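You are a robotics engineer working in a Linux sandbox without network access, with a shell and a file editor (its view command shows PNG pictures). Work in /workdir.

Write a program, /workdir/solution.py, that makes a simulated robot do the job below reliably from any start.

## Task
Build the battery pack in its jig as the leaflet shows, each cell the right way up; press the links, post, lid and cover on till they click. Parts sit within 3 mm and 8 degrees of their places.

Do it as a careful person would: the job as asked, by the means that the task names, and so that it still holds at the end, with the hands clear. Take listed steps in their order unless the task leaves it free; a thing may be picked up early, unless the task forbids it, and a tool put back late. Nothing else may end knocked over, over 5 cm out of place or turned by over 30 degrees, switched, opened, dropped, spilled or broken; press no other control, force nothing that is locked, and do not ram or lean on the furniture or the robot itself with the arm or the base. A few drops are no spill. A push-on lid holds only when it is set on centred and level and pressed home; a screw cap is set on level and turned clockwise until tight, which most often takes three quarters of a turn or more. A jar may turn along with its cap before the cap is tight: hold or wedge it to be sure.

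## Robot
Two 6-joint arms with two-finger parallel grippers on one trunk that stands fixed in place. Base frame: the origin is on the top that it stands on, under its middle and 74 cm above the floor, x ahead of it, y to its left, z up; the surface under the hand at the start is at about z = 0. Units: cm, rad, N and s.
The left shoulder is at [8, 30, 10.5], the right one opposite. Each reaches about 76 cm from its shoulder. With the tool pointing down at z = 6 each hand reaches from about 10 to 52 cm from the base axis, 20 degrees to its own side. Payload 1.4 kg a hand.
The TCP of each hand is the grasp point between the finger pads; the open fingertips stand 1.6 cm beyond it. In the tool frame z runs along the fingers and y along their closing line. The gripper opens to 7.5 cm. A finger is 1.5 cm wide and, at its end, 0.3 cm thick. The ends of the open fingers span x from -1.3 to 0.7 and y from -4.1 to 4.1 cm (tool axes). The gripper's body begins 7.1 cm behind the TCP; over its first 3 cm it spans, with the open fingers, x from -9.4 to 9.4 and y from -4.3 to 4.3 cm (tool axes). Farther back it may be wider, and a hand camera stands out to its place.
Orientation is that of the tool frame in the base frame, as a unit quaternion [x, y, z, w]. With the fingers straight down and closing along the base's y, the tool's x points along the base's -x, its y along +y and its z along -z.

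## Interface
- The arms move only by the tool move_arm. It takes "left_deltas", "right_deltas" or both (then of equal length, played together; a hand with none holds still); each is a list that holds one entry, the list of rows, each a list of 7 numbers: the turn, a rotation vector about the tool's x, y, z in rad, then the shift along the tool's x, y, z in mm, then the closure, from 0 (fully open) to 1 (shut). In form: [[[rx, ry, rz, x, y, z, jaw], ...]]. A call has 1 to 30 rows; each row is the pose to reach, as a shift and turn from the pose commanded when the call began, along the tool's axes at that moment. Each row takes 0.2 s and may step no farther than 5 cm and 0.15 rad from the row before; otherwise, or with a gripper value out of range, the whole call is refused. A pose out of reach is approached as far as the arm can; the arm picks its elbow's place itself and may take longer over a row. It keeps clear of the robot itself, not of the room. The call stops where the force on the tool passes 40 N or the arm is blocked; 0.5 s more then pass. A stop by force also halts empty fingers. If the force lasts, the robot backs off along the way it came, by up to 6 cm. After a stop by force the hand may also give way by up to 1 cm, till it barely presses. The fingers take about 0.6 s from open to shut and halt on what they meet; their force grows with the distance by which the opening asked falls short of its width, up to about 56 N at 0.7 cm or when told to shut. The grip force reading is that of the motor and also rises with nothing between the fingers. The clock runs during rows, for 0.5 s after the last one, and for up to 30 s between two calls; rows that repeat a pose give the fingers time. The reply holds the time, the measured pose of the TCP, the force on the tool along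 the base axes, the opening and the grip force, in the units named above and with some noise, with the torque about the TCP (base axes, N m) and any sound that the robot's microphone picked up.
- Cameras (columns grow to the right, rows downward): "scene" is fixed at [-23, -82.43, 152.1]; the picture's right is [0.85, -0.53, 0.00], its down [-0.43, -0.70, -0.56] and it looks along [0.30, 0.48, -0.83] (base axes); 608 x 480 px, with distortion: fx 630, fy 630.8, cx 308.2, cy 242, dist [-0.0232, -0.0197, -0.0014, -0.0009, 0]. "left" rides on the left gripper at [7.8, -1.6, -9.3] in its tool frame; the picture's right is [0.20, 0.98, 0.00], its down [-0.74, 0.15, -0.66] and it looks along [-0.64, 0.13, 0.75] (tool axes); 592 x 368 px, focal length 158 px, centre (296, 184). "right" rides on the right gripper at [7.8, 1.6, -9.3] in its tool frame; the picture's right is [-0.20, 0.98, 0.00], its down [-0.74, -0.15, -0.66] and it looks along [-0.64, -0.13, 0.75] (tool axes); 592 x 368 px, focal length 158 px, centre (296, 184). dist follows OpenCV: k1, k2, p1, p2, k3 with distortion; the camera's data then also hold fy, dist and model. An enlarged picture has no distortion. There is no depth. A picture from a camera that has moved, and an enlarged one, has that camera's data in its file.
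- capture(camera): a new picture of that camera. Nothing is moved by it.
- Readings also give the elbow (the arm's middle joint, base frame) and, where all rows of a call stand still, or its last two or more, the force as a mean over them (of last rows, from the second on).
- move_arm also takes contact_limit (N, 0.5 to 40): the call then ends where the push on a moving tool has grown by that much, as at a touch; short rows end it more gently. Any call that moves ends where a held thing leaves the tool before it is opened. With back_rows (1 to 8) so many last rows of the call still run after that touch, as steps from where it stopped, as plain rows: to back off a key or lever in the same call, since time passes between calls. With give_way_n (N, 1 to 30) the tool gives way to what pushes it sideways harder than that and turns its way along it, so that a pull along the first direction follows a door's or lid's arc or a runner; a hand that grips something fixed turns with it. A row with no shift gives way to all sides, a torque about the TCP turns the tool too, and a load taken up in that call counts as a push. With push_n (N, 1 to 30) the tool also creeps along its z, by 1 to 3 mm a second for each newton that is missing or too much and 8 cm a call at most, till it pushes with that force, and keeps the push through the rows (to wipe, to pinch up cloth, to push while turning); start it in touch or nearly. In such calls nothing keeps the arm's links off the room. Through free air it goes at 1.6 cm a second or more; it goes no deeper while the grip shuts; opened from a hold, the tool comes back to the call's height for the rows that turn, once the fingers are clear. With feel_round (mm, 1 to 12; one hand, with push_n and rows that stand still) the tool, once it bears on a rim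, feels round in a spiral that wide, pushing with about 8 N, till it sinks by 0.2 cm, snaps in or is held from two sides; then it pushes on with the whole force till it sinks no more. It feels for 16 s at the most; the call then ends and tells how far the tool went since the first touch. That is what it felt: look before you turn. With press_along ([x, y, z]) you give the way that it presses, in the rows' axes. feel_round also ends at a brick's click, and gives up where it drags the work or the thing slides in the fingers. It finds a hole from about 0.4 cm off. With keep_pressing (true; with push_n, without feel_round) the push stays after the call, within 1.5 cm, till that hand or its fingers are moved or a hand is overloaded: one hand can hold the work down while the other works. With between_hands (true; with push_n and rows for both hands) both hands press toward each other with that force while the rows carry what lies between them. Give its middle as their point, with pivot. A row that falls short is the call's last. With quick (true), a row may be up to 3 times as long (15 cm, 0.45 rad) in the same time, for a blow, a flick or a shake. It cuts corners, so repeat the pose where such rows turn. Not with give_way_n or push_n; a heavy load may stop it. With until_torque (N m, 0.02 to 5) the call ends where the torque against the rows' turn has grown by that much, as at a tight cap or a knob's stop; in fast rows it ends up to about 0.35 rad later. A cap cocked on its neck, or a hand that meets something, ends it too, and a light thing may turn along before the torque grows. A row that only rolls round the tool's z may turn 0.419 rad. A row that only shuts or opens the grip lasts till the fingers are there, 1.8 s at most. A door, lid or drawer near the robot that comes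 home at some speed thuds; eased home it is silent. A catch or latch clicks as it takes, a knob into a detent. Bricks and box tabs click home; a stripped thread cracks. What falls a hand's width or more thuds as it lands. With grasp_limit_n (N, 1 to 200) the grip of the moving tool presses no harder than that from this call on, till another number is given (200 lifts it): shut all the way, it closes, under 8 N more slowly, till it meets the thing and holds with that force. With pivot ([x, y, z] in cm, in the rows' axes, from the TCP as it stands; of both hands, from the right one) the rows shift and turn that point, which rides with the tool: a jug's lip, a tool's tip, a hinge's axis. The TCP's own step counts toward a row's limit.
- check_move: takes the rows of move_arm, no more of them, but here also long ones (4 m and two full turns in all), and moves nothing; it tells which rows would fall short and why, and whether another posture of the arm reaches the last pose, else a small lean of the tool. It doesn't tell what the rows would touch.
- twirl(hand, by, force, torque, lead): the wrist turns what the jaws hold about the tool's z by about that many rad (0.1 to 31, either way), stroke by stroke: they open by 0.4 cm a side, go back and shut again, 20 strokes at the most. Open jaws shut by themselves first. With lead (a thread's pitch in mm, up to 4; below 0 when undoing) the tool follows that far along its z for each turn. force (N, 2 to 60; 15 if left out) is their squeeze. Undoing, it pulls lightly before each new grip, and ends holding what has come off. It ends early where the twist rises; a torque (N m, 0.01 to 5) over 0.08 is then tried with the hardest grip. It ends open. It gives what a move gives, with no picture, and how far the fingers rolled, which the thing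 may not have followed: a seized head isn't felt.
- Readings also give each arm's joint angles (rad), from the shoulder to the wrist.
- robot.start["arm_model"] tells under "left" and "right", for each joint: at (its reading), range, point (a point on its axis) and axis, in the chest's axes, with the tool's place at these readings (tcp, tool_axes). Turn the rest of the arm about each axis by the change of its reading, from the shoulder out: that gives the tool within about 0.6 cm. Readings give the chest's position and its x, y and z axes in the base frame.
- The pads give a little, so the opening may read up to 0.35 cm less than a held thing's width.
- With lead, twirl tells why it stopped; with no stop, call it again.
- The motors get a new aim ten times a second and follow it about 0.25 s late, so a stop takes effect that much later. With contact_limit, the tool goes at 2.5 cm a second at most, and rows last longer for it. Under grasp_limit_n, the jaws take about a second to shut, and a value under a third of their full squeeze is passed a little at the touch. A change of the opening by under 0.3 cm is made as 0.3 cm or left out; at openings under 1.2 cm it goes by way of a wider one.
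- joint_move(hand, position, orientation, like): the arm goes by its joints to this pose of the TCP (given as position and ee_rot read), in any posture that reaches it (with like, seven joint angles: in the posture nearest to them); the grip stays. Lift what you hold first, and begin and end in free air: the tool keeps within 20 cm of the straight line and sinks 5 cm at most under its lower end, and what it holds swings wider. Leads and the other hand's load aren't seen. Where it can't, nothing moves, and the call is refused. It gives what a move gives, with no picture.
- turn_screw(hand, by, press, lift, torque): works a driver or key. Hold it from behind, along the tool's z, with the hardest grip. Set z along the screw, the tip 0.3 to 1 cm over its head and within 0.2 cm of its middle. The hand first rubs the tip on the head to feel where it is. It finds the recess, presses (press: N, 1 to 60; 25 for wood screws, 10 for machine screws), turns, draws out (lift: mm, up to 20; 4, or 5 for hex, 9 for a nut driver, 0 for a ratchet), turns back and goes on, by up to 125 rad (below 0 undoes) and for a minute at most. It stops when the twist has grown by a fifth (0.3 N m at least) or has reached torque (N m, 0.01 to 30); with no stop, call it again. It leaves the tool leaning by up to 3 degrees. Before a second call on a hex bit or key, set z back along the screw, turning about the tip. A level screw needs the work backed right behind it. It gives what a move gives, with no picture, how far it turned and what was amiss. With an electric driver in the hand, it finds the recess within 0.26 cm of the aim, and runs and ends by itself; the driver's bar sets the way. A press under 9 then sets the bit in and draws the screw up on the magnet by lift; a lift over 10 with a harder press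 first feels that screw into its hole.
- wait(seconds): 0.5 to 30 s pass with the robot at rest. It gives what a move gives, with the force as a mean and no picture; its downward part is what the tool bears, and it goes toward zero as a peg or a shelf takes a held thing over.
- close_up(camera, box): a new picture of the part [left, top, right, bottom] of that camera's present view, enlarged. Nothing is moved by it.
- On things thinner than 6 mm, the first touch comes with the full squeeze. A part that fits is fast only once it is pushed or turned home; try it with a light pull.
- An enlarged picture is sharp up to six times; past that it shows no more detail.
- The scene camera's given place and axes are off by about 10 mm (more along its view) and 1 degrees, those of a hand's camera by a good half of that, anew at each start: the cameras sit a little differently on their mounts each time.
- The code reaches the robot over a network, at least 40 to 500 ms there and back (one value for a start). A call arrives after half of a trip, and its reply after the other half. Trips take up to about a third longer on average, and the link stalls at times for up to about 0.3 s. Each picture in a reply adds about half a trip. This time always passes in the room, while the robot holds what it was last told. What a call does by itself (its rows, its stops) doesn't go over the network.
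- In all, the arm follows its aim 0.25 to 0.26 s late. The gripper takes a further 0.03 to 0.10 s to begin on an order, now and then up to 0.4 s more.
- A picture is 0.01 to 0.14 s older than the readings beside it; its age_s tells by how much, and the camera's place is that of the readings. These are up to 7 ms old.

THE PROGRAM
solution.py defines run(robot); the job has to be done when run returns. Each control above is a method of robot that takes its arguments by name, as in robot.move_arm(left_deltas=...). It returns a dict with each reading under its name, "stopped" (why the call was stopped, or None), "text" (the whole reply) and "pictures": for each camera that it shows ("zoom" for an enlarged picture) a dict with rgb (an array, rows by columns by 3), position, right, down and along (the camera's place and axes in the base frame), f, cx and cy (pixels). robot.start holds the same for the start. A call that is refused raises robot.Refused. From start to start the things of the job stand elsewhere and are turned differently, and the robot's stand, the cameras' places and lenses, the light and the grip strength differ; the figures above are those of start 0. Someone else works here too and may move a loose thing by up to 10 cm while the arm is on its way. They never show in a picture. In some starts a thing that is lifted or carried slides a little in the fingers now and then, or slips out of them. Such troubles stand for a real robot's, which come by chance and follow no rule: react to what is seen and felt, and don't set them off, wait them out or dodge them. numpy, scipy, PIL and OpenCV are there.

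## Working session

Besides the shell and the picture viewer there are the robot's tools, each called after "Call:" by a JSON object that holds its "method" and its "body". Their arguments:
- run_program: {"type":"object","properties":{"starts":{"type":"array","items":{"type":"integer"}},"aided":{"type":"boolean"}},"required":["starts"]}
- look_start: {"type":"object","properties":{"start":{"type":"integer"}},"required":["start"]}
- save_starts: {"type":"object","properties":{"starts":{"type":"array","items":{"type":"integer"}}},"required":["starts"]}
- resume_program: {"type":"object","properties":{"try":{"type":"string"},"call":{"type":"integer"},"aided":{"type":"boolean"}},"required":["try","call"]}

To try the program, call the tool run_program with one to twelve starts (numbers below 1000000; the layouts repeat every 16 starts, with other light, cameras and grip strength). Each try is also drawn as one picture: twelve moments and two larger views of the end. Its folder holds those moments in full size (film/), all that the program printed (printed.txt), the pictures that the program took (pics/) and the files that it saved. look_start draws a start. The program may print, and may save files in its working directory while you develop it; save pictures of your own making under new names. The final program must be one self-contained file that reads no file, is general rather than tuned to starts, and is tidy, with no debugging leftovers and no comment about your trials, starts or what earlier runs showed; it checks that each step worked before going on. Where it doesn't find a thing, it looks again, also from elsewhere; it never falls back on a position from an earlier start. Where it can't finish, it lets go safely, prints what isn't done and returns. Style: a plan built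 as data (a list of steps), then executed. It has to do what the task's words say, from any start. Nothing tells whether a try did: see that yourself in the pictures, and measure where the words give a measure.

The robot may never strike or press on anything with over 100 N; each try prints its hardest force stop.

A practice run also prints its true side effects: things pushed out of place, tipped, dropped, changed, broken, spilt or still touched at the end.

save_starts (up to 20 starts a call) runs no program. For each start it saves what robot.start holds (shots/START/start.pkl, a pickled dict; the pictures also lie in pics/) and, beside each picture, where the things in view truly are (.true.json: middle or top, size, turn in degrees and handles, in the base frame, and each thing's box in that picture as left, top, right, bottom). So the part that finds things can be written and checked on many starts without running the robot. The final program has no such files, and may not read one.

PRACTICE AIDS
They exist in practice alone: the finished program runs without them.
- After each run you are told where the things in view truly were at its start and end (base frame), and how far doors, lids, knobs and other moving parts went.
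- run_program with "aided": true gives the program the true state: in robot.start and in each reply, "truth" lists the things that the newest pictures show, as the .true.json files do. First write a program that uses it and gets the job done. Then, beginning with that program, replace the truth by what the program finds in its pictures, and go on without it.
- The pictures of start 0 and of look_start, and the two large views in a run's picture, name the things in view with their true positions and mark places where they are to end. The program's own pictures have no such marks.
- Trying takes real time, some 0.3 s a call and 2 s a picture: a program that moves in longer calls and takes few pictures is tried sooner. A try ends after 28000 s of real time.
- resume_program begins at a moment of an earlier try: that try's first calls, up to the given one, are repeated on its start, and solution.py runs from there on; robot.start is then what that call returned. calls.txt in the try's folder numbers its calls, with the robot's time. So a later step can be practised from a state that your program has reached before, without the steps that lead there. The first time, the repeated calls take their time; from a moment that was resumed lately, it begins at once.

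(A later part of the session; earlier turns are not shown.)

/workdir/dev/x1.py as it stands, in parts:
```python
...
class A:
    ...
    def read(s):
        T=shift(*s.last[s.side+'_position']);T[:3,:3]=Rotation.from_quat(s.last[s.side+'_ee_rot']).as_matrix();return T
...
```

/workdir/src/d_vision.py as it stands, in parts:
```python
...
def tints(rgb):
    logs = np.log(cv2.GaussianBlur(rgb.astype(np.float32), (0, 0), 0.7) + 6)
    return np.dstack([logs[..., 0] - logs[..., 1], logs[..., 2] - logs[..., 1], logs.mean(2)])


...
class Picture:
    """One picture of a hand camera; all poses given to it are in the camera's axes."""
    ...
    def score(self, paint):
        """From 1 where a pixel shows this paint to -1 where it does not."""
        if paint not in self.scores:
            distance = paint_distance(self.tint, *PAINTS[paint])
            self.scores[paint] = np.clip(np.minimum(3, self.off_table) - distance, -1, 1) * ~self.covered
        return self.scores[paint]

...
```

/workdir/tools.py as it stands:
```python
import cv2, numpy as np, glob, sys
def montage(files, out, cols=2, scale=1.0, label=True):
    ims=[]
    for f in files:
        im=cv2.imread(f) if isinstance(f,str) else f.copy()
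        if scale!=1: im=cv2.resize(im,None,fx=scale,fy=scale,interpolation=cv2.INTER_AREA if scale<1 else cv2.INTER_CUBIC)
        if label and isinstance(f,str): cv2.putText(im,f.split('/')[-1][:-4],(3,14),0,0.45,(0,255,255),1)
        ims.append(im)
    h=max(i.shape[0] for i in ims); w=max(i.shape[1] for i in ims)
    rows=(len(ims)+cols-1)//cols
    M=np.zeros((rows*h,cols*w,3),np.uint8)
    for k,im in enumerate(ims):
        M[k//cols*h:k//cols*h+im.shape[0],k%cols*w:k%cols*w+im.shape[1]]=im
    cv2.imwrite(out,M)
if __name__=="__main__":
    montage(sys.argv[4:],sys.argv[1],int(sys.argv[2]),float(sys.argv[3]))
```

```bash
cd /workdir; cat runs/013_start32/out.txt | cut -c1-170
```

```text
  M 0 r fingers e0.98 p0.96 OK (28.67 -30.09 18.18 y-179.9 t179.6) step [-0.04 -0.26  0.27 -1.34 -2.57 -9.96]
  M 1 r fingers e0.98 p0.96 OK (28.67 -30.09 18.18 y-179.9 t179.6) step [-0.04 -0.26  0.27 -1.34 -2.56 -9.96]
  M 2 r fingers e0.98 p0.96 OK (28.67 -30.09 18.17 y-179.9 t179.6) step [-0.04 -0.26  0.26 -1.34 -2.57 -9.96]
VIEW right -0.55 22 cpu 0.8
  M 3 r jig e0.03 p0.63 -- (-0.52 -64.04 0.86 y89.5 t1.6) step [-0.04  1.58  1.65 -8.92 -1.56  8.9 ]
  M 4 r jig e0.03 p0.56 -- (-1.04 -64.13 -0.16 y-92.9 t0.3) step [-0.1   0.31  0.48  6.85 -1.41 -1.26]
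  M 5 r jig e0.02 p0.58 -- (-0.82 -63.23 0.31 y-79.9 t1.6) step [ 0.82 -1.39 -7.29  0.88 -1.8   3.42]
  M 6 r jig e0.26 p0.79 -- (62.67 -6.09 -0.15 y-159.4 t1.9) step [-1.89  0.4  -2.96 -3.08 -0.69 -1.17]
  M 7 r jig e0.13 p0.73 -- (62.12 -6.18 0.28 y-136.1 t1.8) step [-1.65  0.79 -7.55  1.28  2.2   3.06]
  M 8 r jig e0.36 p0.59 -- (62.37 -5.84 -0.14 y25.3 t0.8) step [-0.79  0.04  3.29 -2.14  6.5  -1.08]
  M 9 r base e0.28 p0.86 -- (34.50 -29.21 0.57 y98.7 t3.1) step [ 2.42  1.98  6.49 -9.29  8.03  7.31]
  M 10 r base e0.29 p0.87 -- (35.17 -28.62 0.52 y-80.2 t0.2) step [-0.19  0.05 -1.07  3.7   2.77  6.81]
  M 11 r base e0.12 p0.80 -- (34.99 -28.57 0.43 y-74.0 t2.3) step [  0.08   2.36 -23.31  -0.52  -7.19   5.91]
  M 12 r lid e0.96 p0.87 OK (35.03 -28.91 -0.01 y100.1 t0.5) step [ 0.   -0.52  0.5   0.69 -2.21 -0.12]
  M 13 r lid e0.79 p0.64 OK (35.02 -28.92 -0.01 y-79.9 t0.5) step [-0.09  0.51  0.31  1.18 -0.37 -0.06]
  M 14 r lid e0.96 p0.87 OK (35.03 -28.91 -0.02 y100.2 t0.6) step [ -0.07  -0.58 -22.08   1.99   2.69  -0.15]
  M 15 r sensor stand e0.51 p0.62 -- (44.24 -9.66 -0.08 y102.6 t0.3) step [ 0.29  0.09 -0.3   3.23 -1.07 -0.85]
  M 16 r sensor stand e0.36 p0.71 -- (39.07 -75.48 0.04 y93.1 t0.1) step [ 0.01  0.07  1.06  1.48 -0.58  0.37]
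  M 17 r sensor stand e0.17 p0.59 -- (39.97 -75.27 -0.03 y133.6 t0.0) step [-0.04 -0.02 -4.07  0.06  3.64 -0.28]
  M 18 r sensor stand e0.30 p0.66 -- (39.20 -75.57 -0.13 y105.9 t0.2) step [-0.16 -0.14 -7.23  1.65  7.44 -1.31]
  M 19 r cover e0.99 p0.99 OK (42.35 -22.07 0.06 y122.3 t0.3) step [-0.32 -0.02 -3.04  0.15  2.62  0.6 ]
  M 20 r cover e1.00 p0.99 OK (42.35 -22.07 0.06 y122.3 t0.3) step [ -0.32  -0.02 -21.18   2.84   1.44   0.61]
  M 21 r cover e0.42 p0.71 -- (42.80 -22.12 0.01 y31.7 t0.2) step [ 0.24 -0.03 -7.25  1.59 -1.9   0.11]
  M 22 r link e0.99 p0.87 OK (24.28 -25.99 0.15 y134.3 t0.2) step [-0.19 -0.11 -0.66 -0.45  0.29  1.46]
  M 23 r post e0.36 p0.96 -- (56.20 -8.12 1.04 y15.1 t89.9) step [1.95 0.06 0.25 0.44 1.4  1.68]
  M 24 r post e0.17 p0.92 -- (59.54 -6.21 0.99 y-136.0 t90.0) step [-1.44 -0.   -0.02  0.12 -1.61  1.69]
  M 25 r post e0.35 p0.94 -- (56.11 -8.26 1.11 y16.0 t89.8) step [-4.81  0.21  0.29  1.15 -3.22  7.6 ]
  M 26 r post e0.45 p0.35 -- (43.03 -85.56 1.17 y25.2 t90.1) step [-1.56  0.12 -0.14 -1.65 -2.2   3.65]
  M 27 r post e0.23 p0.10 -- (43.64 -81.29 1.01 y-79.5 t90.0) step [ 0.9   0.01 -0.    0.1  -2.25 -0.22]
  M 28 r post e0.39 p0.34 -- (46.97 -83.94 1.00 y-150.1 t90.0) step [ 0.72 -0.   -0.    0.    0.15  0.73]
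missing ['jig', 'rack', 'base', 'sensor stand', 'link', 'link', 'link', 'post', 'cell', 'cell', 'cell', 'cell', 'cell', 'cell', 'cell', 'cell', 'cell', 'cell', 'sensor']
VIEW right 0.1 22 cpu 20.3
  M 29 r jig e0.73 p0.99 OK (26.53 1.83 0.33 y-76.5 t0.6) step [-0.24  0.57 -0.67  5.72 -1.12  3.63]
  M 30 r jig e0.63 p0.79 OK (26.60 1.84 0.20 y103.0 t0.5) step [-0.3   0.43  0.25  0.4   0.56  2.28]
  M 31 r jig e0.63 p0.79 OK (26.60 1.84 0.20 y103.0 t0.5) step [-0.29  0.42 -2.58 -7.86 -0.97  2.28]
  M 32 r sensor stand e0.84 p0.77 OK (44.69 -9.19 -0.18 y103.6 t0.1) step [ 0.13 -0.05 -1.37  1.44 -1.81 -1.8 ]
  M 33 r post e0.31 p0.57 -- (64.35 -6.89 -0.01 y103.9 t0.0) step [ 0.01 -0.   -0.16 -0.85 -0.51 -0.06]
  M 34 r post e0.18 p0.38 -- (64.52 -7.01 -0.01 y85.7 t0.0) step [ 0.01  0.    5.02 -3.26 -0.9  -0.08]
  M 35 r post e0.38 p0.58 -- (64.53 -6.68 -0.02 y121.4 t0.1) step [ 0.01 -0.06 -0.27  0.33  2.48 -0.2 ]
  M 36 r cell e0.71 p0.76 OK (36.88 7.02 -0.05 y-3.1 t0.1) step [-0.02  0.07 -3.14  1.15  1.02 -0.46]
  M 37 r sensor e0.34 p0.56 -- (50.04 -5.19 0.40 y-141.0 t90.0) step [-0.62 -0.    0.   -0.05  0.16  0.71]
  M 38 r sensor e0.33 p0.37 -- (49.50 -5.76 0.00 y-12.1 t0.0) step [-0.01 -0.02  0.19  1.69  3.07  0.04]
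missing ['rack', 'base', 'link', 'link', 'link', 'post', 'cell', 'cell', 'cell', 'cell', 'cell', 'cell', 'cell', 'cell', 'cell', 'sensor']
VIEW right 0.7 22 cpu 30.0
  M 39 r jig e0.71 p0.98 OK (27.15 2.42 0.12 y-76.4 t0.0) step [-0.02  0.1   0.09 -3.51  6.93  1.34]
  M 40 r rack e0.69 p0.39 OK (26.12 27.43 -0.15 y102.2 t0.4) step [-0.1   0.36  0.47  2.58 -0.92 -1.46]
  M 41 r base e0.75 p0.98 OK (12.61 12.25 -0.17 y94.1 t0.3) step [ 0.04  0.25  0.06 -2.25 -0.06 -0.14]
  M 42 r base e0.51 p0.88 -- (12.61 12.36 -0.22 y-85.9 t0.5) step [ 0.2  -0.42  0.73 -2.39  0.98 -0.59]
  M 43 r link e0.99 p0.84 OK (12.39 -9.40 -0.01 y35.4 t0.1) step [ 0.04  0.05  0.96  0.08 -0.17 -0.11]
  M 44 r post e0.84 p0.98 OK (13.65 -17.84 0.82 y-113.9 t90.2) step [ 0.33 -0.15 -0.41 -1.79  0.38 -0.51]
  M 45 r post e0.08 p0.62 -- (14.11 -20.86 1.00 y138.4 t90.0) step [ 1.1  -0.   -0.   -0.02  3.6  -3.24]
  M 46 r post e0.60 p0.80 -- (11.74 -22.09 0.99 y64.8 t90.0) step [ 6.09 -0.    0.01 -0.07  3.18 -1.75]
  M 47 r cell e0.71 p0.74 OK (11.79 27.97 -0.05 y-1.5 t0.2) step [-0.06  0.14 -0.61  0.05  1.49 -0.55]
  M 48 r cell e0.32 p0.24 -- (22.94 26.18 1.40 y-14.7 t90.0) step [-0.34  0.01 -0.   -0.   -0.71  1.12]
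  M 49 r cell e0.13 p0.14 -- (25.89 26.70 1.39 y176.0 t90.0) step [-6.27  0.03  0.01  0.1   5.54  0.19]
  M 50 r cell e0.29 p0.21 -- (26.06 25.23 1.40 y159.0 t90.0) step [ 0.02  0.02  0.   -0.01  1.44 -0.49]
  M 51 r cell e0.76 p0.80 OK (15.83 31.09 -0.07 y14.4 t0.1) step [-0.05  0.05  2.91  0.54  1.92 -0.68]
  M 52 r cell e0.70 p0.65 OK (23.47 26.49 4.64 y-173.0 t179.9) step [-0.11  0.01  0.74  1.17 -0.08 -0.39]
  M 53 r cell e0.36 p0.24 -- (22.94 26.16 1.40 y-14.2 t90.0) step [ 4.31  0.    0.   -0.05  2.17  0.84]
  M 54 r cell e0.21 p0.51 -- (27.25 36.52 1.41 y-39.8 t90.0) step [ 1.9  -0.03  0.01 -0.13  1.91 -3.26]
  M 55 r cell e0.27 p0.51 -- (26.43 35.29 1.40 y-26.8 t90.0) step [ 2.6  -0.   -0.   -0.01 -1.25 -0.41]
  M 56 r cell e0.24 p0.43 -- (27.98 36.54 1.41 y-55.4 t90.0) step [-0.09 -0.02  0.01 -0.06 -0.15 -3.66]
  M 57 r cell e0.56 p0.20 -- (33.28 23.22 1.42 y156.2 t90.0) step [-2.67 -0.03 -0.01 -0.24 -2.49 -0.3 ]
  M 58 r cell e0.55 p0.29 -- (32.76 21.99 1.38 y156.5 t90.0) step [-8.6  -0.01  0.    0.16  0.01  0.25]
  M 59 r cell e0.27 p0.18 -- (29.56 23.14 1.39 y-18.4 t90.0) step [-0.55 -0.01  0.    0.05  4.88 -2.34]
  M 60 r sensor e0.00 p1.00 -- (26.13 4.92 0.40 y141.1 t90.0) step [-0. -0. -0.  0.  0. -0.]
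  M 61 r sensor e0.04 p0.97 -- (26.90 5.73 0.40 y148.5 t90.0) step [ 2.46 -0.01  0.   -0.01 -1.78 -0.32]
  M 62 r sensor e0.00 p1.00 -- (27.53 6.52 0.40 y169.7 t90.0) step [-0.46  0.   -0.    0.    0.72 -0.  ]
  M 63 r sensor e0.07 p0.92 -- (4.21 27.17 0.40 y170.9 t90.0) step [-0.27 -0.   -0.    0.    0.15 -0.11]
  M 64 r sensor e0.07 p0.85 -- (4.29 26.76 0.40 y152.0 t90.0) step [-3.58  0.02 -0.    0.02 -0.59 -3.67]
  M 65 r sensor e0.01 p0.92 -- (3.82 29.13 0.40 y-154.3 t90.0) step [-1.65  0.01  0.    0.04  2.25  0.08]
missing ['link', 'link', 'cell', 'cell', 'cell', 'cell', 'cell', 'cell', 'sensor']
VIEW right 1.25 22 cpu 53.9
  M 66 r jig e0.74 p1.00 OK (26.60 2.11 -0.06 y-77.8 t0.2) step [-0.11 -0.16 -0.01  0.02  0.45 -0.72]
  M 67 r sensor stand e0.88 p0.85 OK (44.37 -9.45 -0.07 y102.2 t0.1) step [-0.07  0.01 -0.    0.61 -0.58 -0.57]
missing ['link', 'link', 'cell', 'cell', 'cell', 'cell', 'cell', 'cell', 'sensor']
VIEW right 0.9 30 cpu 55.3
  M 68 r jig e0.71 p0.97 OK (26.59 1.95 0.14 y-78.1 t0.1) step [-0.06  0.02 -0.23  1.61  0.2   1.19]
  M 69 r sensor stand e0.87 p0.80 OK (44.40 -9.43 -0.12 y102.0 t0.1) step [ 0.    0.07 -0.15  0.37 -0.81 -1.05]
  M 70 r link e0.99 p0.84 OK (13.70 -1.95 -0.02 y31.8 t0.0) step [-0.01  0.02  0.61  0.22 -0.02 -0.25]
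  M 71 r link e0.52 p0.38 -- (46.80 -30.19 -0.01 y79.8 t0.1) step [-0.14  0.   -4.84  0.39  0.64 -0.14]
  M 72 r link e0.53 p0.37 -- (46.78 -30.52 -0.03 y81.0 t0.2) step [ -0.22  -0.08 -24.4    2.68   6.56  -0.28]
  M 73 r link e0.12 p0.33 -- (47.77 -30.76 0.00 y-49.2 t0.0) step [-0.01  0.    0.56  1.66 -1.51  0.  ]
  M 74 r cell e0.56 p0.71 -- (29.13 24.90 1.41 y-25.7 t90.0) step [-2.23 -0.    0.01 -0.09  3.66  0.35]
  M 75 r cell e0.26 p0.56 -- (30.01 24.87 1.40 y-65.2 t90.0) step [ 1.13 -0.    0.   -0.05 -3.49 -4.17]
  M 76 r cell e0.25 p0.62 -- (29.93 23.93 1.40 y-63.7 t90.0) step [ 0.48 -0.01  0.   -0.01 -4.06 -3.52]
  M 77 r cell e0.25 p0.49 -- (27.55 36.48 1.40 y-53.2 t90.0) step [ 1.42  0.01  0.   -0.04 -0.85 -1.31]
  M 78 r cell e0.23 p0.40 -- (26.08 35.18 1.40 y-28.5 t90.0) step [ 2.43 -0.   -0.01  0.01 -2.28 -2.14]
  M 79 r cell e0.24 p0.41 -- (26.95 36.74 1.40 y-36.5 t90.0) step [ 4.58  0.   -0.    0.03  0.34  2.48]
  M 80 r sensor e0.00 p0.89 -- (29.44 8.64 0.40 y-167.6 t90.0) step [ 0.  0. -0.  0.  0.  0.]
  M 81 r sensor e0.00 p0.85 -- (30.02 8.01 0.40 y-177.4 t90.0) step [ 0. -0.  0.  0.  0.  0.]
  M 82 r sensor e0.12 p0.92 -- (26.49 8.91 0.40 y-38.5 t90.0) step [-0.    0.   -0.    0.   -0.23  0.58]
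  M 83 r sensor e0.16 p0.44 -- (49.32 -8.79 0.00 y32.7 t0.0) step [-0.    0.01 -0.18  0.16  0.8   0.04]
  M 84 r sensor e0.30 p0.56 -- (51.01 -8.53 0.40 y-171.9 t90.0) step [ 3.03 -0.    0.   -0.03  1.26 -1.29]
  M 85 r sensor e0.47 p0.97 -- (45.59 -9.29 0.39 y7.9 t90.0) step [ 0.46  0.02  0.    0.05  0.51 -2.35]
  M 86 r sensor e0.05 p0.21 -- (2.61 30.46 0.41 y-175.9 t90.0) step [-0.42 -0.01 -0.   -0.07  1.65  6.67]
  M 87 r sensor e0.05 p0.19 -- (3.01 31.61 0.40 y-162.6 t90.0) step [ 0.29 -0.01 -0.   -0.05 -0.96 -0.01]
  M 88 r sensor e0.02 p0.21 -- (1.72 27.52 0.40 y63.3 t90.0) step [-0.18  0.   -0.01  0.04  0.96 -3.61]
missing ['link', 'cell', 'cell', 'cell', 'cell', 'cell', 'cell', 'sensor']
VIEW right 0.3 32 cpu 67.1
  M 89 r jig e0.84 p0.99 OK (26.57 1.99 0.05 y-78.1 t0.0) step [ 0.02  0.01 -0.22  1.1   0.2   0.19]
  M 90 r sensor stand e0.91 p0.76 OK (44.38 -9.48 -0.06 y102.0 t0.2) step [-0.03  0.    0.02  0.07 -0.6  -0.35]
  M 91 r sensor e0.92 p0.41 OK (44.30 -9.51 0.28 y-9.4 t0.1) step [-0.06 -0.08 -0.23 -0.96 -0.98 -0.22]
  M 92 r sensor e0.38 p0.56 -- (43.05 -7.14 0.70 y-14.2 t90.0) step [ 5.65  0.04  0.    0.04  0.02 -3.07]
missing ['link', 'cell', 'cell', 'cell', 'cell', 'cell', 'cell']
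VIEW right -0.4 32 cpu 68.8
missing ['link', 'cell', 'cell', 'cell', 'cell', 'cell', 'cell']
VIEW right -0.6 22 cpu 69.2
missing ['link', 'cell', 'cell', 'cell', 'cell', 'cell', 'cell']
[-0.2  -0.76  1.15 -0.16 -0.77 -0.14  2.25  0.68 -0.57 -0.28 -0.8  -1.85  0.    0.    0.   -0.    0.   -0.    0.   -0.    0.    0.24  0.08 -0.2   0.21 -0.74  0.63]
  M 93 l fingers e0.99 p0.91 OK (27.99 29.34 17.56 y179.5 t179.6) step [-0.25  0.26  0.53  4.71 -3.27 -4.65]
  M 94 l fingers e0.99 p0.91 OK (27.99 29.34 17.56 y179.5 t179.6) step [-0.25  0.26  0.53  4.71 -3.27 -4.65]
  M 95 l fingers e0.99 p0.91 OK (27.99 29.34 17.56 y179.5 t179.6) step [-0.25  0.26  0.54  4.71 -3.27 -4.66]
VIEW left -0.55 22 cpu 70.4
  M 96 l rack e0.76 p0.56 OK (28.59 26.08 0.37 y97.3 t1.6) step [  0.54   1.34  -4.65 -17.81 -21.12   3.72]
  M 97 l cell e0.77 p0.66 OK (27.12 36.29 4.81 y178.0 t179.8) step [ 0.01  0.22  1.68  1.56  0.12 -2.11]
  M 98 l cell e0.75 p0.76 OK (27.94 32.24 4.78 y174.6 t179.7) step [ 0.17  0.18  1.5   1.03  0.8  -1.8 ]
  M 99 l cell e0.46 p0.89 -- (31.89 19.98 1.39 y-144.0 t90.0) step [ 0.48 -0.03 -0.    0.06 -1.8   0.86]
  M 100 l cell e0.76 p0.80 OK (30.58 20.00 4.62 y156.4 t179.5) step [ 0.48  0.11  1.35 -2.27  0.82 -0.17]
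  M 101 l cell e0.15 p0.60 -- (31.67 18.99 1.39 y157.3 t90.0) step [ 0.19  0.   -0.01  0.06 -2.58  2.4 ]
  M 102 l cell e0.77 p0.80 OK (30.57 19.99 4.61 y-170.4 t179.5) step [ 0.36  0.36  1.12  0.01  0.8  -0.13]
  M 103 l cell e0.40 p0.88 -- (31.87 19.98 1.40 y-143.9 t90.0) step [ 1.52 -0.04  0.    0.    1.21  0.59]
  M 104 l cell e0.22 p0.90 -- (31.71 19.25 1.39 y177.6 t90.0) step [ 2.13  0.01 -0.01  0.06 -1.92  1.96]
missing ['link', 'cell', 'cell', 'cell']
VIEW left 0.1 22 cpu 79.4
  M 105 l jig e0.89 p0.97 OK (26.50 3.25 -0.08 y-78.5 t0.4) step [ -0.34   0.15  -0.38 -11.54   1.62  -1.11]
  M 106 l rack e0.87 p0.85 OK (26.40 27.65 -0.07 y101.7 t0.1) step [ 0.04 -0.12  0.    2.88 -0.74 -0.44]
  M 107 l cell e0.75 p0.82 OK (24.56 22.89 4.80 y-178.5 t179.9) step [ 0.02 -0.15 -1.18  0.68  0.86 -2.02]
missing ['link', 'cell', 'cell']
VIEW left 0.7 22 cpu 82.1
  M 108 l jig e0.77 p0.97 OK (26.46 2.26 -0.10 y-78.4 t0.3) step [ 0.02  0.35 -0.09 -2.66 -1.18 -1.48]
  M 109 l rack e0.92 p0.91 OK (26.44 27.54 -0.03 y101.7 t0.2) step [-0.08 -0.05  0.07  0.57  0.32  0.47]
missing ['link', 'cell', 'cell']
VIEW left 1.25 22 cpu 84.3
  M 110 l jig e0.80 p0.95 OK (26.52 2.04 -0.00 y-78.5 t0.2) step [-0.11  0.03 -0.13 -0.49 -1.13 -0.56]
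  M 111 l cell e0.73 p0.63 OK (24.45 22.77 4.71 y177.9 t179.4) step [-0.15 -0.53 -1.13  0.44 -0.39 -1.06]
  M 112 l cell e0.74 p0.60 OK (24.43 22.77 4.71 y180.0 t179.5) step [-0.23 -0.44  0.92  0.43 -0.3  -1.07]
missing ['link']
VIEW left 0.9 30 cpu 88.4
  M 113 l jig e0.78 p0.96 OK (26.73 2.11 0.02 y-78.3 t0.1) step [ 0.02  0.05  0.08 -0.7   1.12 -0.27]
missing ['link']
VIEW left 0.3 32 cpu 89.5
  M 114 l jig e0.90 p0.97 OK (26.74 2.00 -0.01 y-78.2 t0.1) step [ 0.07 -0.06  0.18  0.41  0.95 -0.61]
  M 115 l rack e0.79 p0.88 OK (26.49 27.54 -0.07 y101.6 t0.1) step [-0.03 -0.12 -0.01  0.28 -0.03  0.19]
  M 116 l sensor stand e0.85 p0.81 OK (44.42 -9.73 -0.13 y101.6 t0.3) step [ 0.03  0.19 -0.02 -0.42 -0.24 -0.96]
missing ['link']
VIEW left -0.4 32 cpu 90.8
missing ['link']
VIEW left -0.6 22 cpu 90.9
missing ['link']
[-0.14 -0.81  0.65 -3.26 -0.45 -0.28  1.38  0.6  -0.39 -1.04  1.46  2.3  -0.   -0.   -0.    0.   -0.   -0.   -0.03  0.    0.   -0.16  0.16 -0.53  0.19  0.06  0.7 ]
jig (26.64 2.01 0.06 y-78.3 t0.1) [26.65  2.01  0.67]
rack (26.49 27.52 -0.09 y101.6 t0.1) [26.49 27.52  0.54]
base (12.81 12.33 -0.15 y93.6 t0.2) [12.83 11.97  2.63]
lid (35.36 -28.92 -0.01 y101.4 t0.2) [ 35.36 -28.92   1.79]
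sensor stand (44.40 -9.68 -0.04 y101.6 t0.2) [44.4  -9.68  0.68]
cover (42.50 -22.22 0.00 y121.6 t0.1) [ 42.5  -22.22   1.1 ]
link (24.35 -25.60 0.01 y132.7 t0.1) [ 24.35 -25.6    0.48]
link (12.38 -9.37 0.00 y34.9 t0.0) [12.38 -9.37  0.47]
link (13.80 -1.94 -0.00 y31.4 t0.0) [13.8  -1.94  0.47]
post (13.59 -17.84 0.98 y-114.4 t90.0) [ 12.64 -19.93   0.98]
cell (37.07 6.80 -0.00 y-4.4 t0.0) [37.07  6.8   2.15]
cell (12.12 27.94 -0.00 y-1.8 t0.0) [12.12 27.94  2.15]
cell (16.19 31.02 -0.00 y14.1 t0.0) [16.19 31.02  2.15]
cell (23.81 26.54 4.60 y-173.2 t180.0) [23.81 26.54  2.45]
cell (27.35 36.54 4.61 y178.0 t179.9) [27.35 36.54  2.46]
cell (28.18 32.46 4.62 y174.2 t179.9) [28.18 32.46  2.47]
cell (30.72 20.24 4.60 y-170.1 t180.0) [30.72 20.24  2.45]
cell (24.63 22.90 4.62 y-178.6 t179.9) [24.64 22.9   2.47]
cell (24.50 22.79 4.61 y178.0 t179.8) [24.5  22.79  2.46]
cell (24.49 22.80 4.61 y-180.0 t179.8) [24.5  22.8   2.46]
sensor (44.32 -9.72 0.30 y-9.4 t0.0) [44.32 -9.72  2.4 ]
```

```bash
cd /workdir; d=runs/013_start32/dbg; python3 tools.py tmp/a.png 3 0.85 $d/0036.jpg $d/0097.jpg $d/0091.jpg $d/0029.jpg $d/0041.jpg $d/0071.jpg $d/0111.jpg $d/0044.jpg $d/0115.jpg
```

```text
(no output)
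```

View /workdir/tmp/a.png

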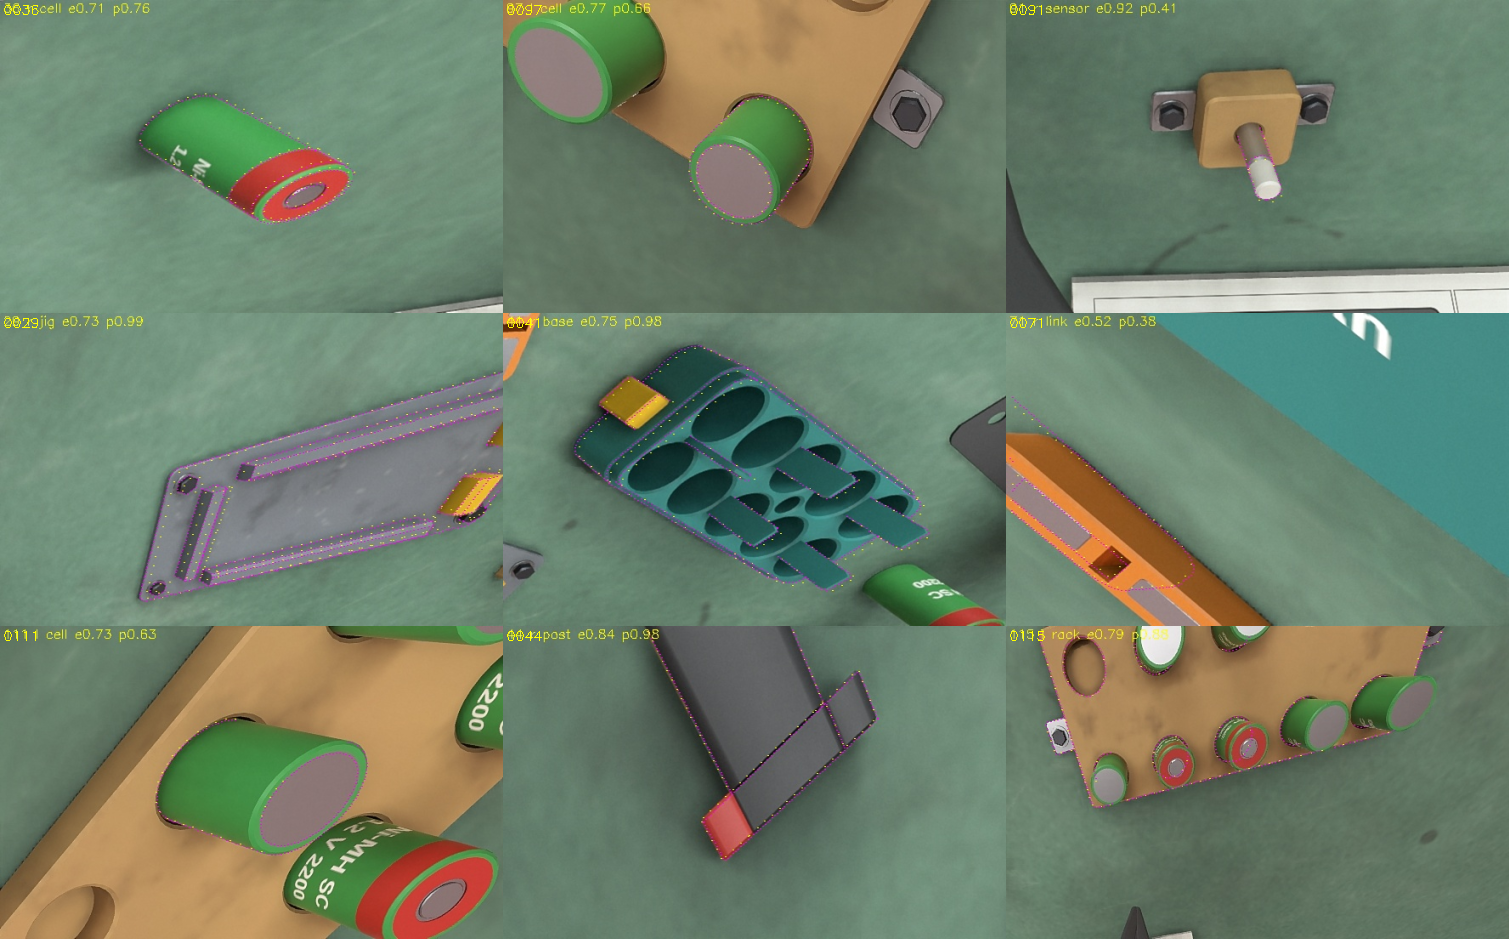

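```bash
cd /workdir; ls runs/013_start40/pics | grep -v json | grep -v zoom | tr '\n' ' '; echo; grep -E "link|VIEW|sensor e" runs/013_start40/out.txt | grep -v missing | cut -c1-75 | head -60
```

```text
000_left.png 000_right.png 000_scene.png 002_right.png 007_right.png 023_right.png 039_right.png 044_right.png 050_right.png 055_right.png 065_right.png 072_right.png 080_left.png 085_left.png 090_left.png 098_left.png 104_left.png 108_left.png 112_left.png 115_left.png 120_left.png 
VIEW right -0.55 22 cpu 0.8
  M 20 r sensor e0.11 p0.83 -- (32.38 -24.42 0.40 y-86.2 t90.0) step [-5.1 
  M 21 r sensor e0.06 p0.85 -- (31.40 -24.63 0.40 y-63.5 t90.0) step [ 3.44
  M 22 r sensor e0.21 p0.81 -- (30.47 -25.03 0.40 y7.3 t90.0) step [-6.74  
  M 23 r sensor e0.03 p1.00 -- (0.46 -76.81 0.02 y6.4 t0.0) step [ -0.02  -
  M 24 r sensor e0.00 p0.99 -- (2.95 -75.28 0.40 y172.8 t90.0) step [ 0.1  
  M 25 r sensor e0.02 p0.98 -- (3.68 -76.21 0.41 y166.6 t90.0) step [-0.55 
VIEW right 0.1 22 cpu 19.5
VIEW right 0.7 22 cpu 37.5
VIEW right 1.25 22 cpu 40.8
  M 42 r sensor e0.18 p0.91 -- (9.43 -20.37 0.40 y178.2 t90.0) step [-2.51 
VIEW right 0.9 30 cpu 45.3
VIEW right 0.3 32 cpu 48.1
  M 47 r link e0.92 p0.86 OK (32.84 -50.50 -0.07 y75.5 t0.1) step [-0.14 -0
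  M 54 r sensor e0.02 p0.82 -- (36.39 -28.20 0.40 y166.3 t90.0) step [ 3.58
  M 55 r sensor e0.23 p0.79 -- (36.35 -25.21 0.40 y-170.9 t90.0) step [ 5.8
  M 56 r sensor e0.12 p0.78 -- (36.39 -25.57 0.40 y179.9 t90.0) step [-3.32
VIEW right -0.4 32 cpu 57.7
  M 61 r sensor e0.26 p0.83 -- (37.00 -19.95 0.40 y-162.1 t90.0) step [ 2.9
  M 62 r sensor e0.18 p0.90 -- (36.99 -20.49 0.40 y151.7 t90.0) step [ 0.31
VIEW right -0.6 22 cpu 63.3
  M 65 r link e0.00 p0.87 -- (37.33 -9.54 0.37 y-74.0 t0.2) step [ -0.11  -
  M 66 r link e0.00 p0.87 -- (37.98 -9.44 0.30 y91.5 t0.2) step [-0.12 -0.1
  M 67 r sensor e0.10 p0.74 -- (35.79 -24.95 0.40 y-178.3 t90.0) step [-0.4
  M 68 r sensor e0.07 p0.79 -- (34.87 -24.40 0.39 y-158.1 t90.0) step [-2.2
  M 69 r sensor e0.08 p0.65 -- (34.25 -23.89 0.40 y-61.2 t90.0) step [-2.58
  M 70 r sensor e0.04 p0.99 -- (1.09 -76.25 0.02 y15.2 t0.0) step [ -0.03  
  M 71 r sensor e0.01 p1.00 -- (3.78 -74.33 0.38 y176.0 t90.0) step [ 3.59 
  M 72 r sensor e0.02 p0.98 -- (1.24 -78.49 0.43 y121.6 t90.0) step [-0.9  
VIEW left -0.55 22 cpu 69.5
  M 76 l sensor e0.13 p0.99 -- (31.01 52.36 1.90 y-19.1 t89.1) step [ -3.34
  M 77 l sensor e0.42 p-0.19 -- (34.28 47.44 0.28 y165.3 t89.6) step [-0.77
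  M 78 l sensor e0.40 p0.41 -- (33.99 46.89 0.51 y124.7 t89.7) step [-0.33 
  M 79 l sensor e0.16 p1.00 -- (31.96 51.70 0.48 y50.3 t89.7) step [ 1.29 -
  M 80 l sensor e0.21 p0.80 -- (32.25 52.01 0.05 y9.3 t0.8) step [-0.06  0.
  M 81 l sensor e0.59 p0.97 -- (32.34 54.21 -0.59 y-80.5 t88.9) step [ 1.26
VIEW left 0.1 22 cpu 73.1
  M 82 l link e0.07 p0.12 -- (22.53 60.81 0.51 y1.9 t2.8) step [-0.03 -2.8 
  M 83 l link e0.09 p0.12 -- (21.88 61.27 0.34 y154.3 t0.8) step [ 0.22 -0.
  M 86 l sensor e0.11 p0.99 -- (25.84 18.82 0.37 y-102.3 t90.0) step [-0.75
  M 87 l sensor e0.08 p0.95 -- (27.21 18.87 0.37 y-128.7 t90.0) step [-0.28
  M 88 l sensor e0.07 p0.97 -- (24.80 14.85 0.36 y63.9 t90.0) step [-0.01 -
VIEW left 0.7 22 cpu 81.1
  M 90 l link e0.00 p1.00 -- (43.23 -10.45 0.03 y65.5 t0.1) step [-0.06 -0.
  M 91 l sensor e0.23 p0.16 -- (32.61 2.20 0.40 y46.1 t90.0) step [ 0.65 -0
  M 92 l sensor e0.31 p0.26 -- (32.31 3.04 0.40 y15.8 t90.0) step [-0.84  0
VIEW left 1.25 22 cpu 85.1
  M 93 l link e0.00 p0.78 -- (36.66 -14.21 0.51 y18.6 t0.4) step [-0.39  0.
  M 94 l link e0.00 p0.00 -- (37.29 -14.87 0.05 y25.0 t0.7) step [ 0.72  0.
  M 95 l link e0.00 p0.00 -- (37.71 -14.42 0.31 y164.1 t0.1) step [ 0.09  0
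  M 96 l sensor e0.08 p0.41 -- (41.96 29.21 -0.06 y7.5 t0.1) step [ 0.06  0
VIEW left 0.9 30 cpu 87.5
  M 97 l sensor e0.11 p0.94 -- (28.54 21.37 0.40 y-131.6 t90.0) step [-0.75
  M 98 l sensor e0.12 p0.92 -- (27.81 20.86 0.37 y-113.6 t90.0) step [ 4.49
  M 99 l sensor e0.11 p0.96 -- (26.70 20.15 0.38 y-84.3 t89.9) step [ 0.95 
VIEW left 0.3 32 cpu 89.8
VIEW left -0.4 32 cpu 91.8
  M 101 l sensor e0.24 p0.47 -- (30.90 32.35 0.40 y-176.6 t89.9) step [ 1.4
  M 102 l sensor e0.24 p0.31 -- (31.19 32.14 0.38 y167.0 t90.0) step [-1.07
  M 103 l sensor e0.20 p0.42 -- (30.96 32.63 0.40 y-145.4 t89.9) step [ 0.5
```

```bash
cd /workdir; cat > dev/p1.py <<'E'
exec(open('/workdir/dev/common.py').read())
d=sys.argv[1];ref=cv2.imread(d+'/'+sys.argv[2]+'.png')[:,:,::-1];tint=tints(ref)
grey, table = (np.median(part.reshape(-1, 3), 0) for part in (tint[320:360, 270:320], tint[:150]))
bal,tab=np.r_[grey[:2], table[2]], (table - grey)[:2];print(bal,tab)
cols={'teal':(160,160,0),'green':(0,255,0),'wood':(60,120,180),'yellow':(0,255,255),'orange':(0,128,255),'red':(0,0,255),'steel':(255,128,128),'black':(90,0,90),'white':(255,255,255)}
ims=[]
for f in sys.argv[3:]:
    rgb=cv2.imread(d+'/'+f+'.png')[:,:,::-1];p=Picture(dict(rgb=rgb,f=158,cx=296,cy=184),bal,tab)
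    S=np.array([p.score(k) for k in cols]);im=np.array(list(cols.values()),np.uint8)[S.argmax(0)]*(S.max(0)>0)[...,None];im[p.off_table<3]=(50,70,50)
    ims+=[np.ascontiguousarray(rgb[:,:,::-1]),im.astype(np.uint8)]
tools.montage(ims,'/workdir/tmp/a.png',2,1.25)
E
python3 dev/p1.py runs/013_start40/pics 002_right 007_right 055_right
```

```text
[ 0.1   -0.024  4.557] [-0.25  -0.066]
```

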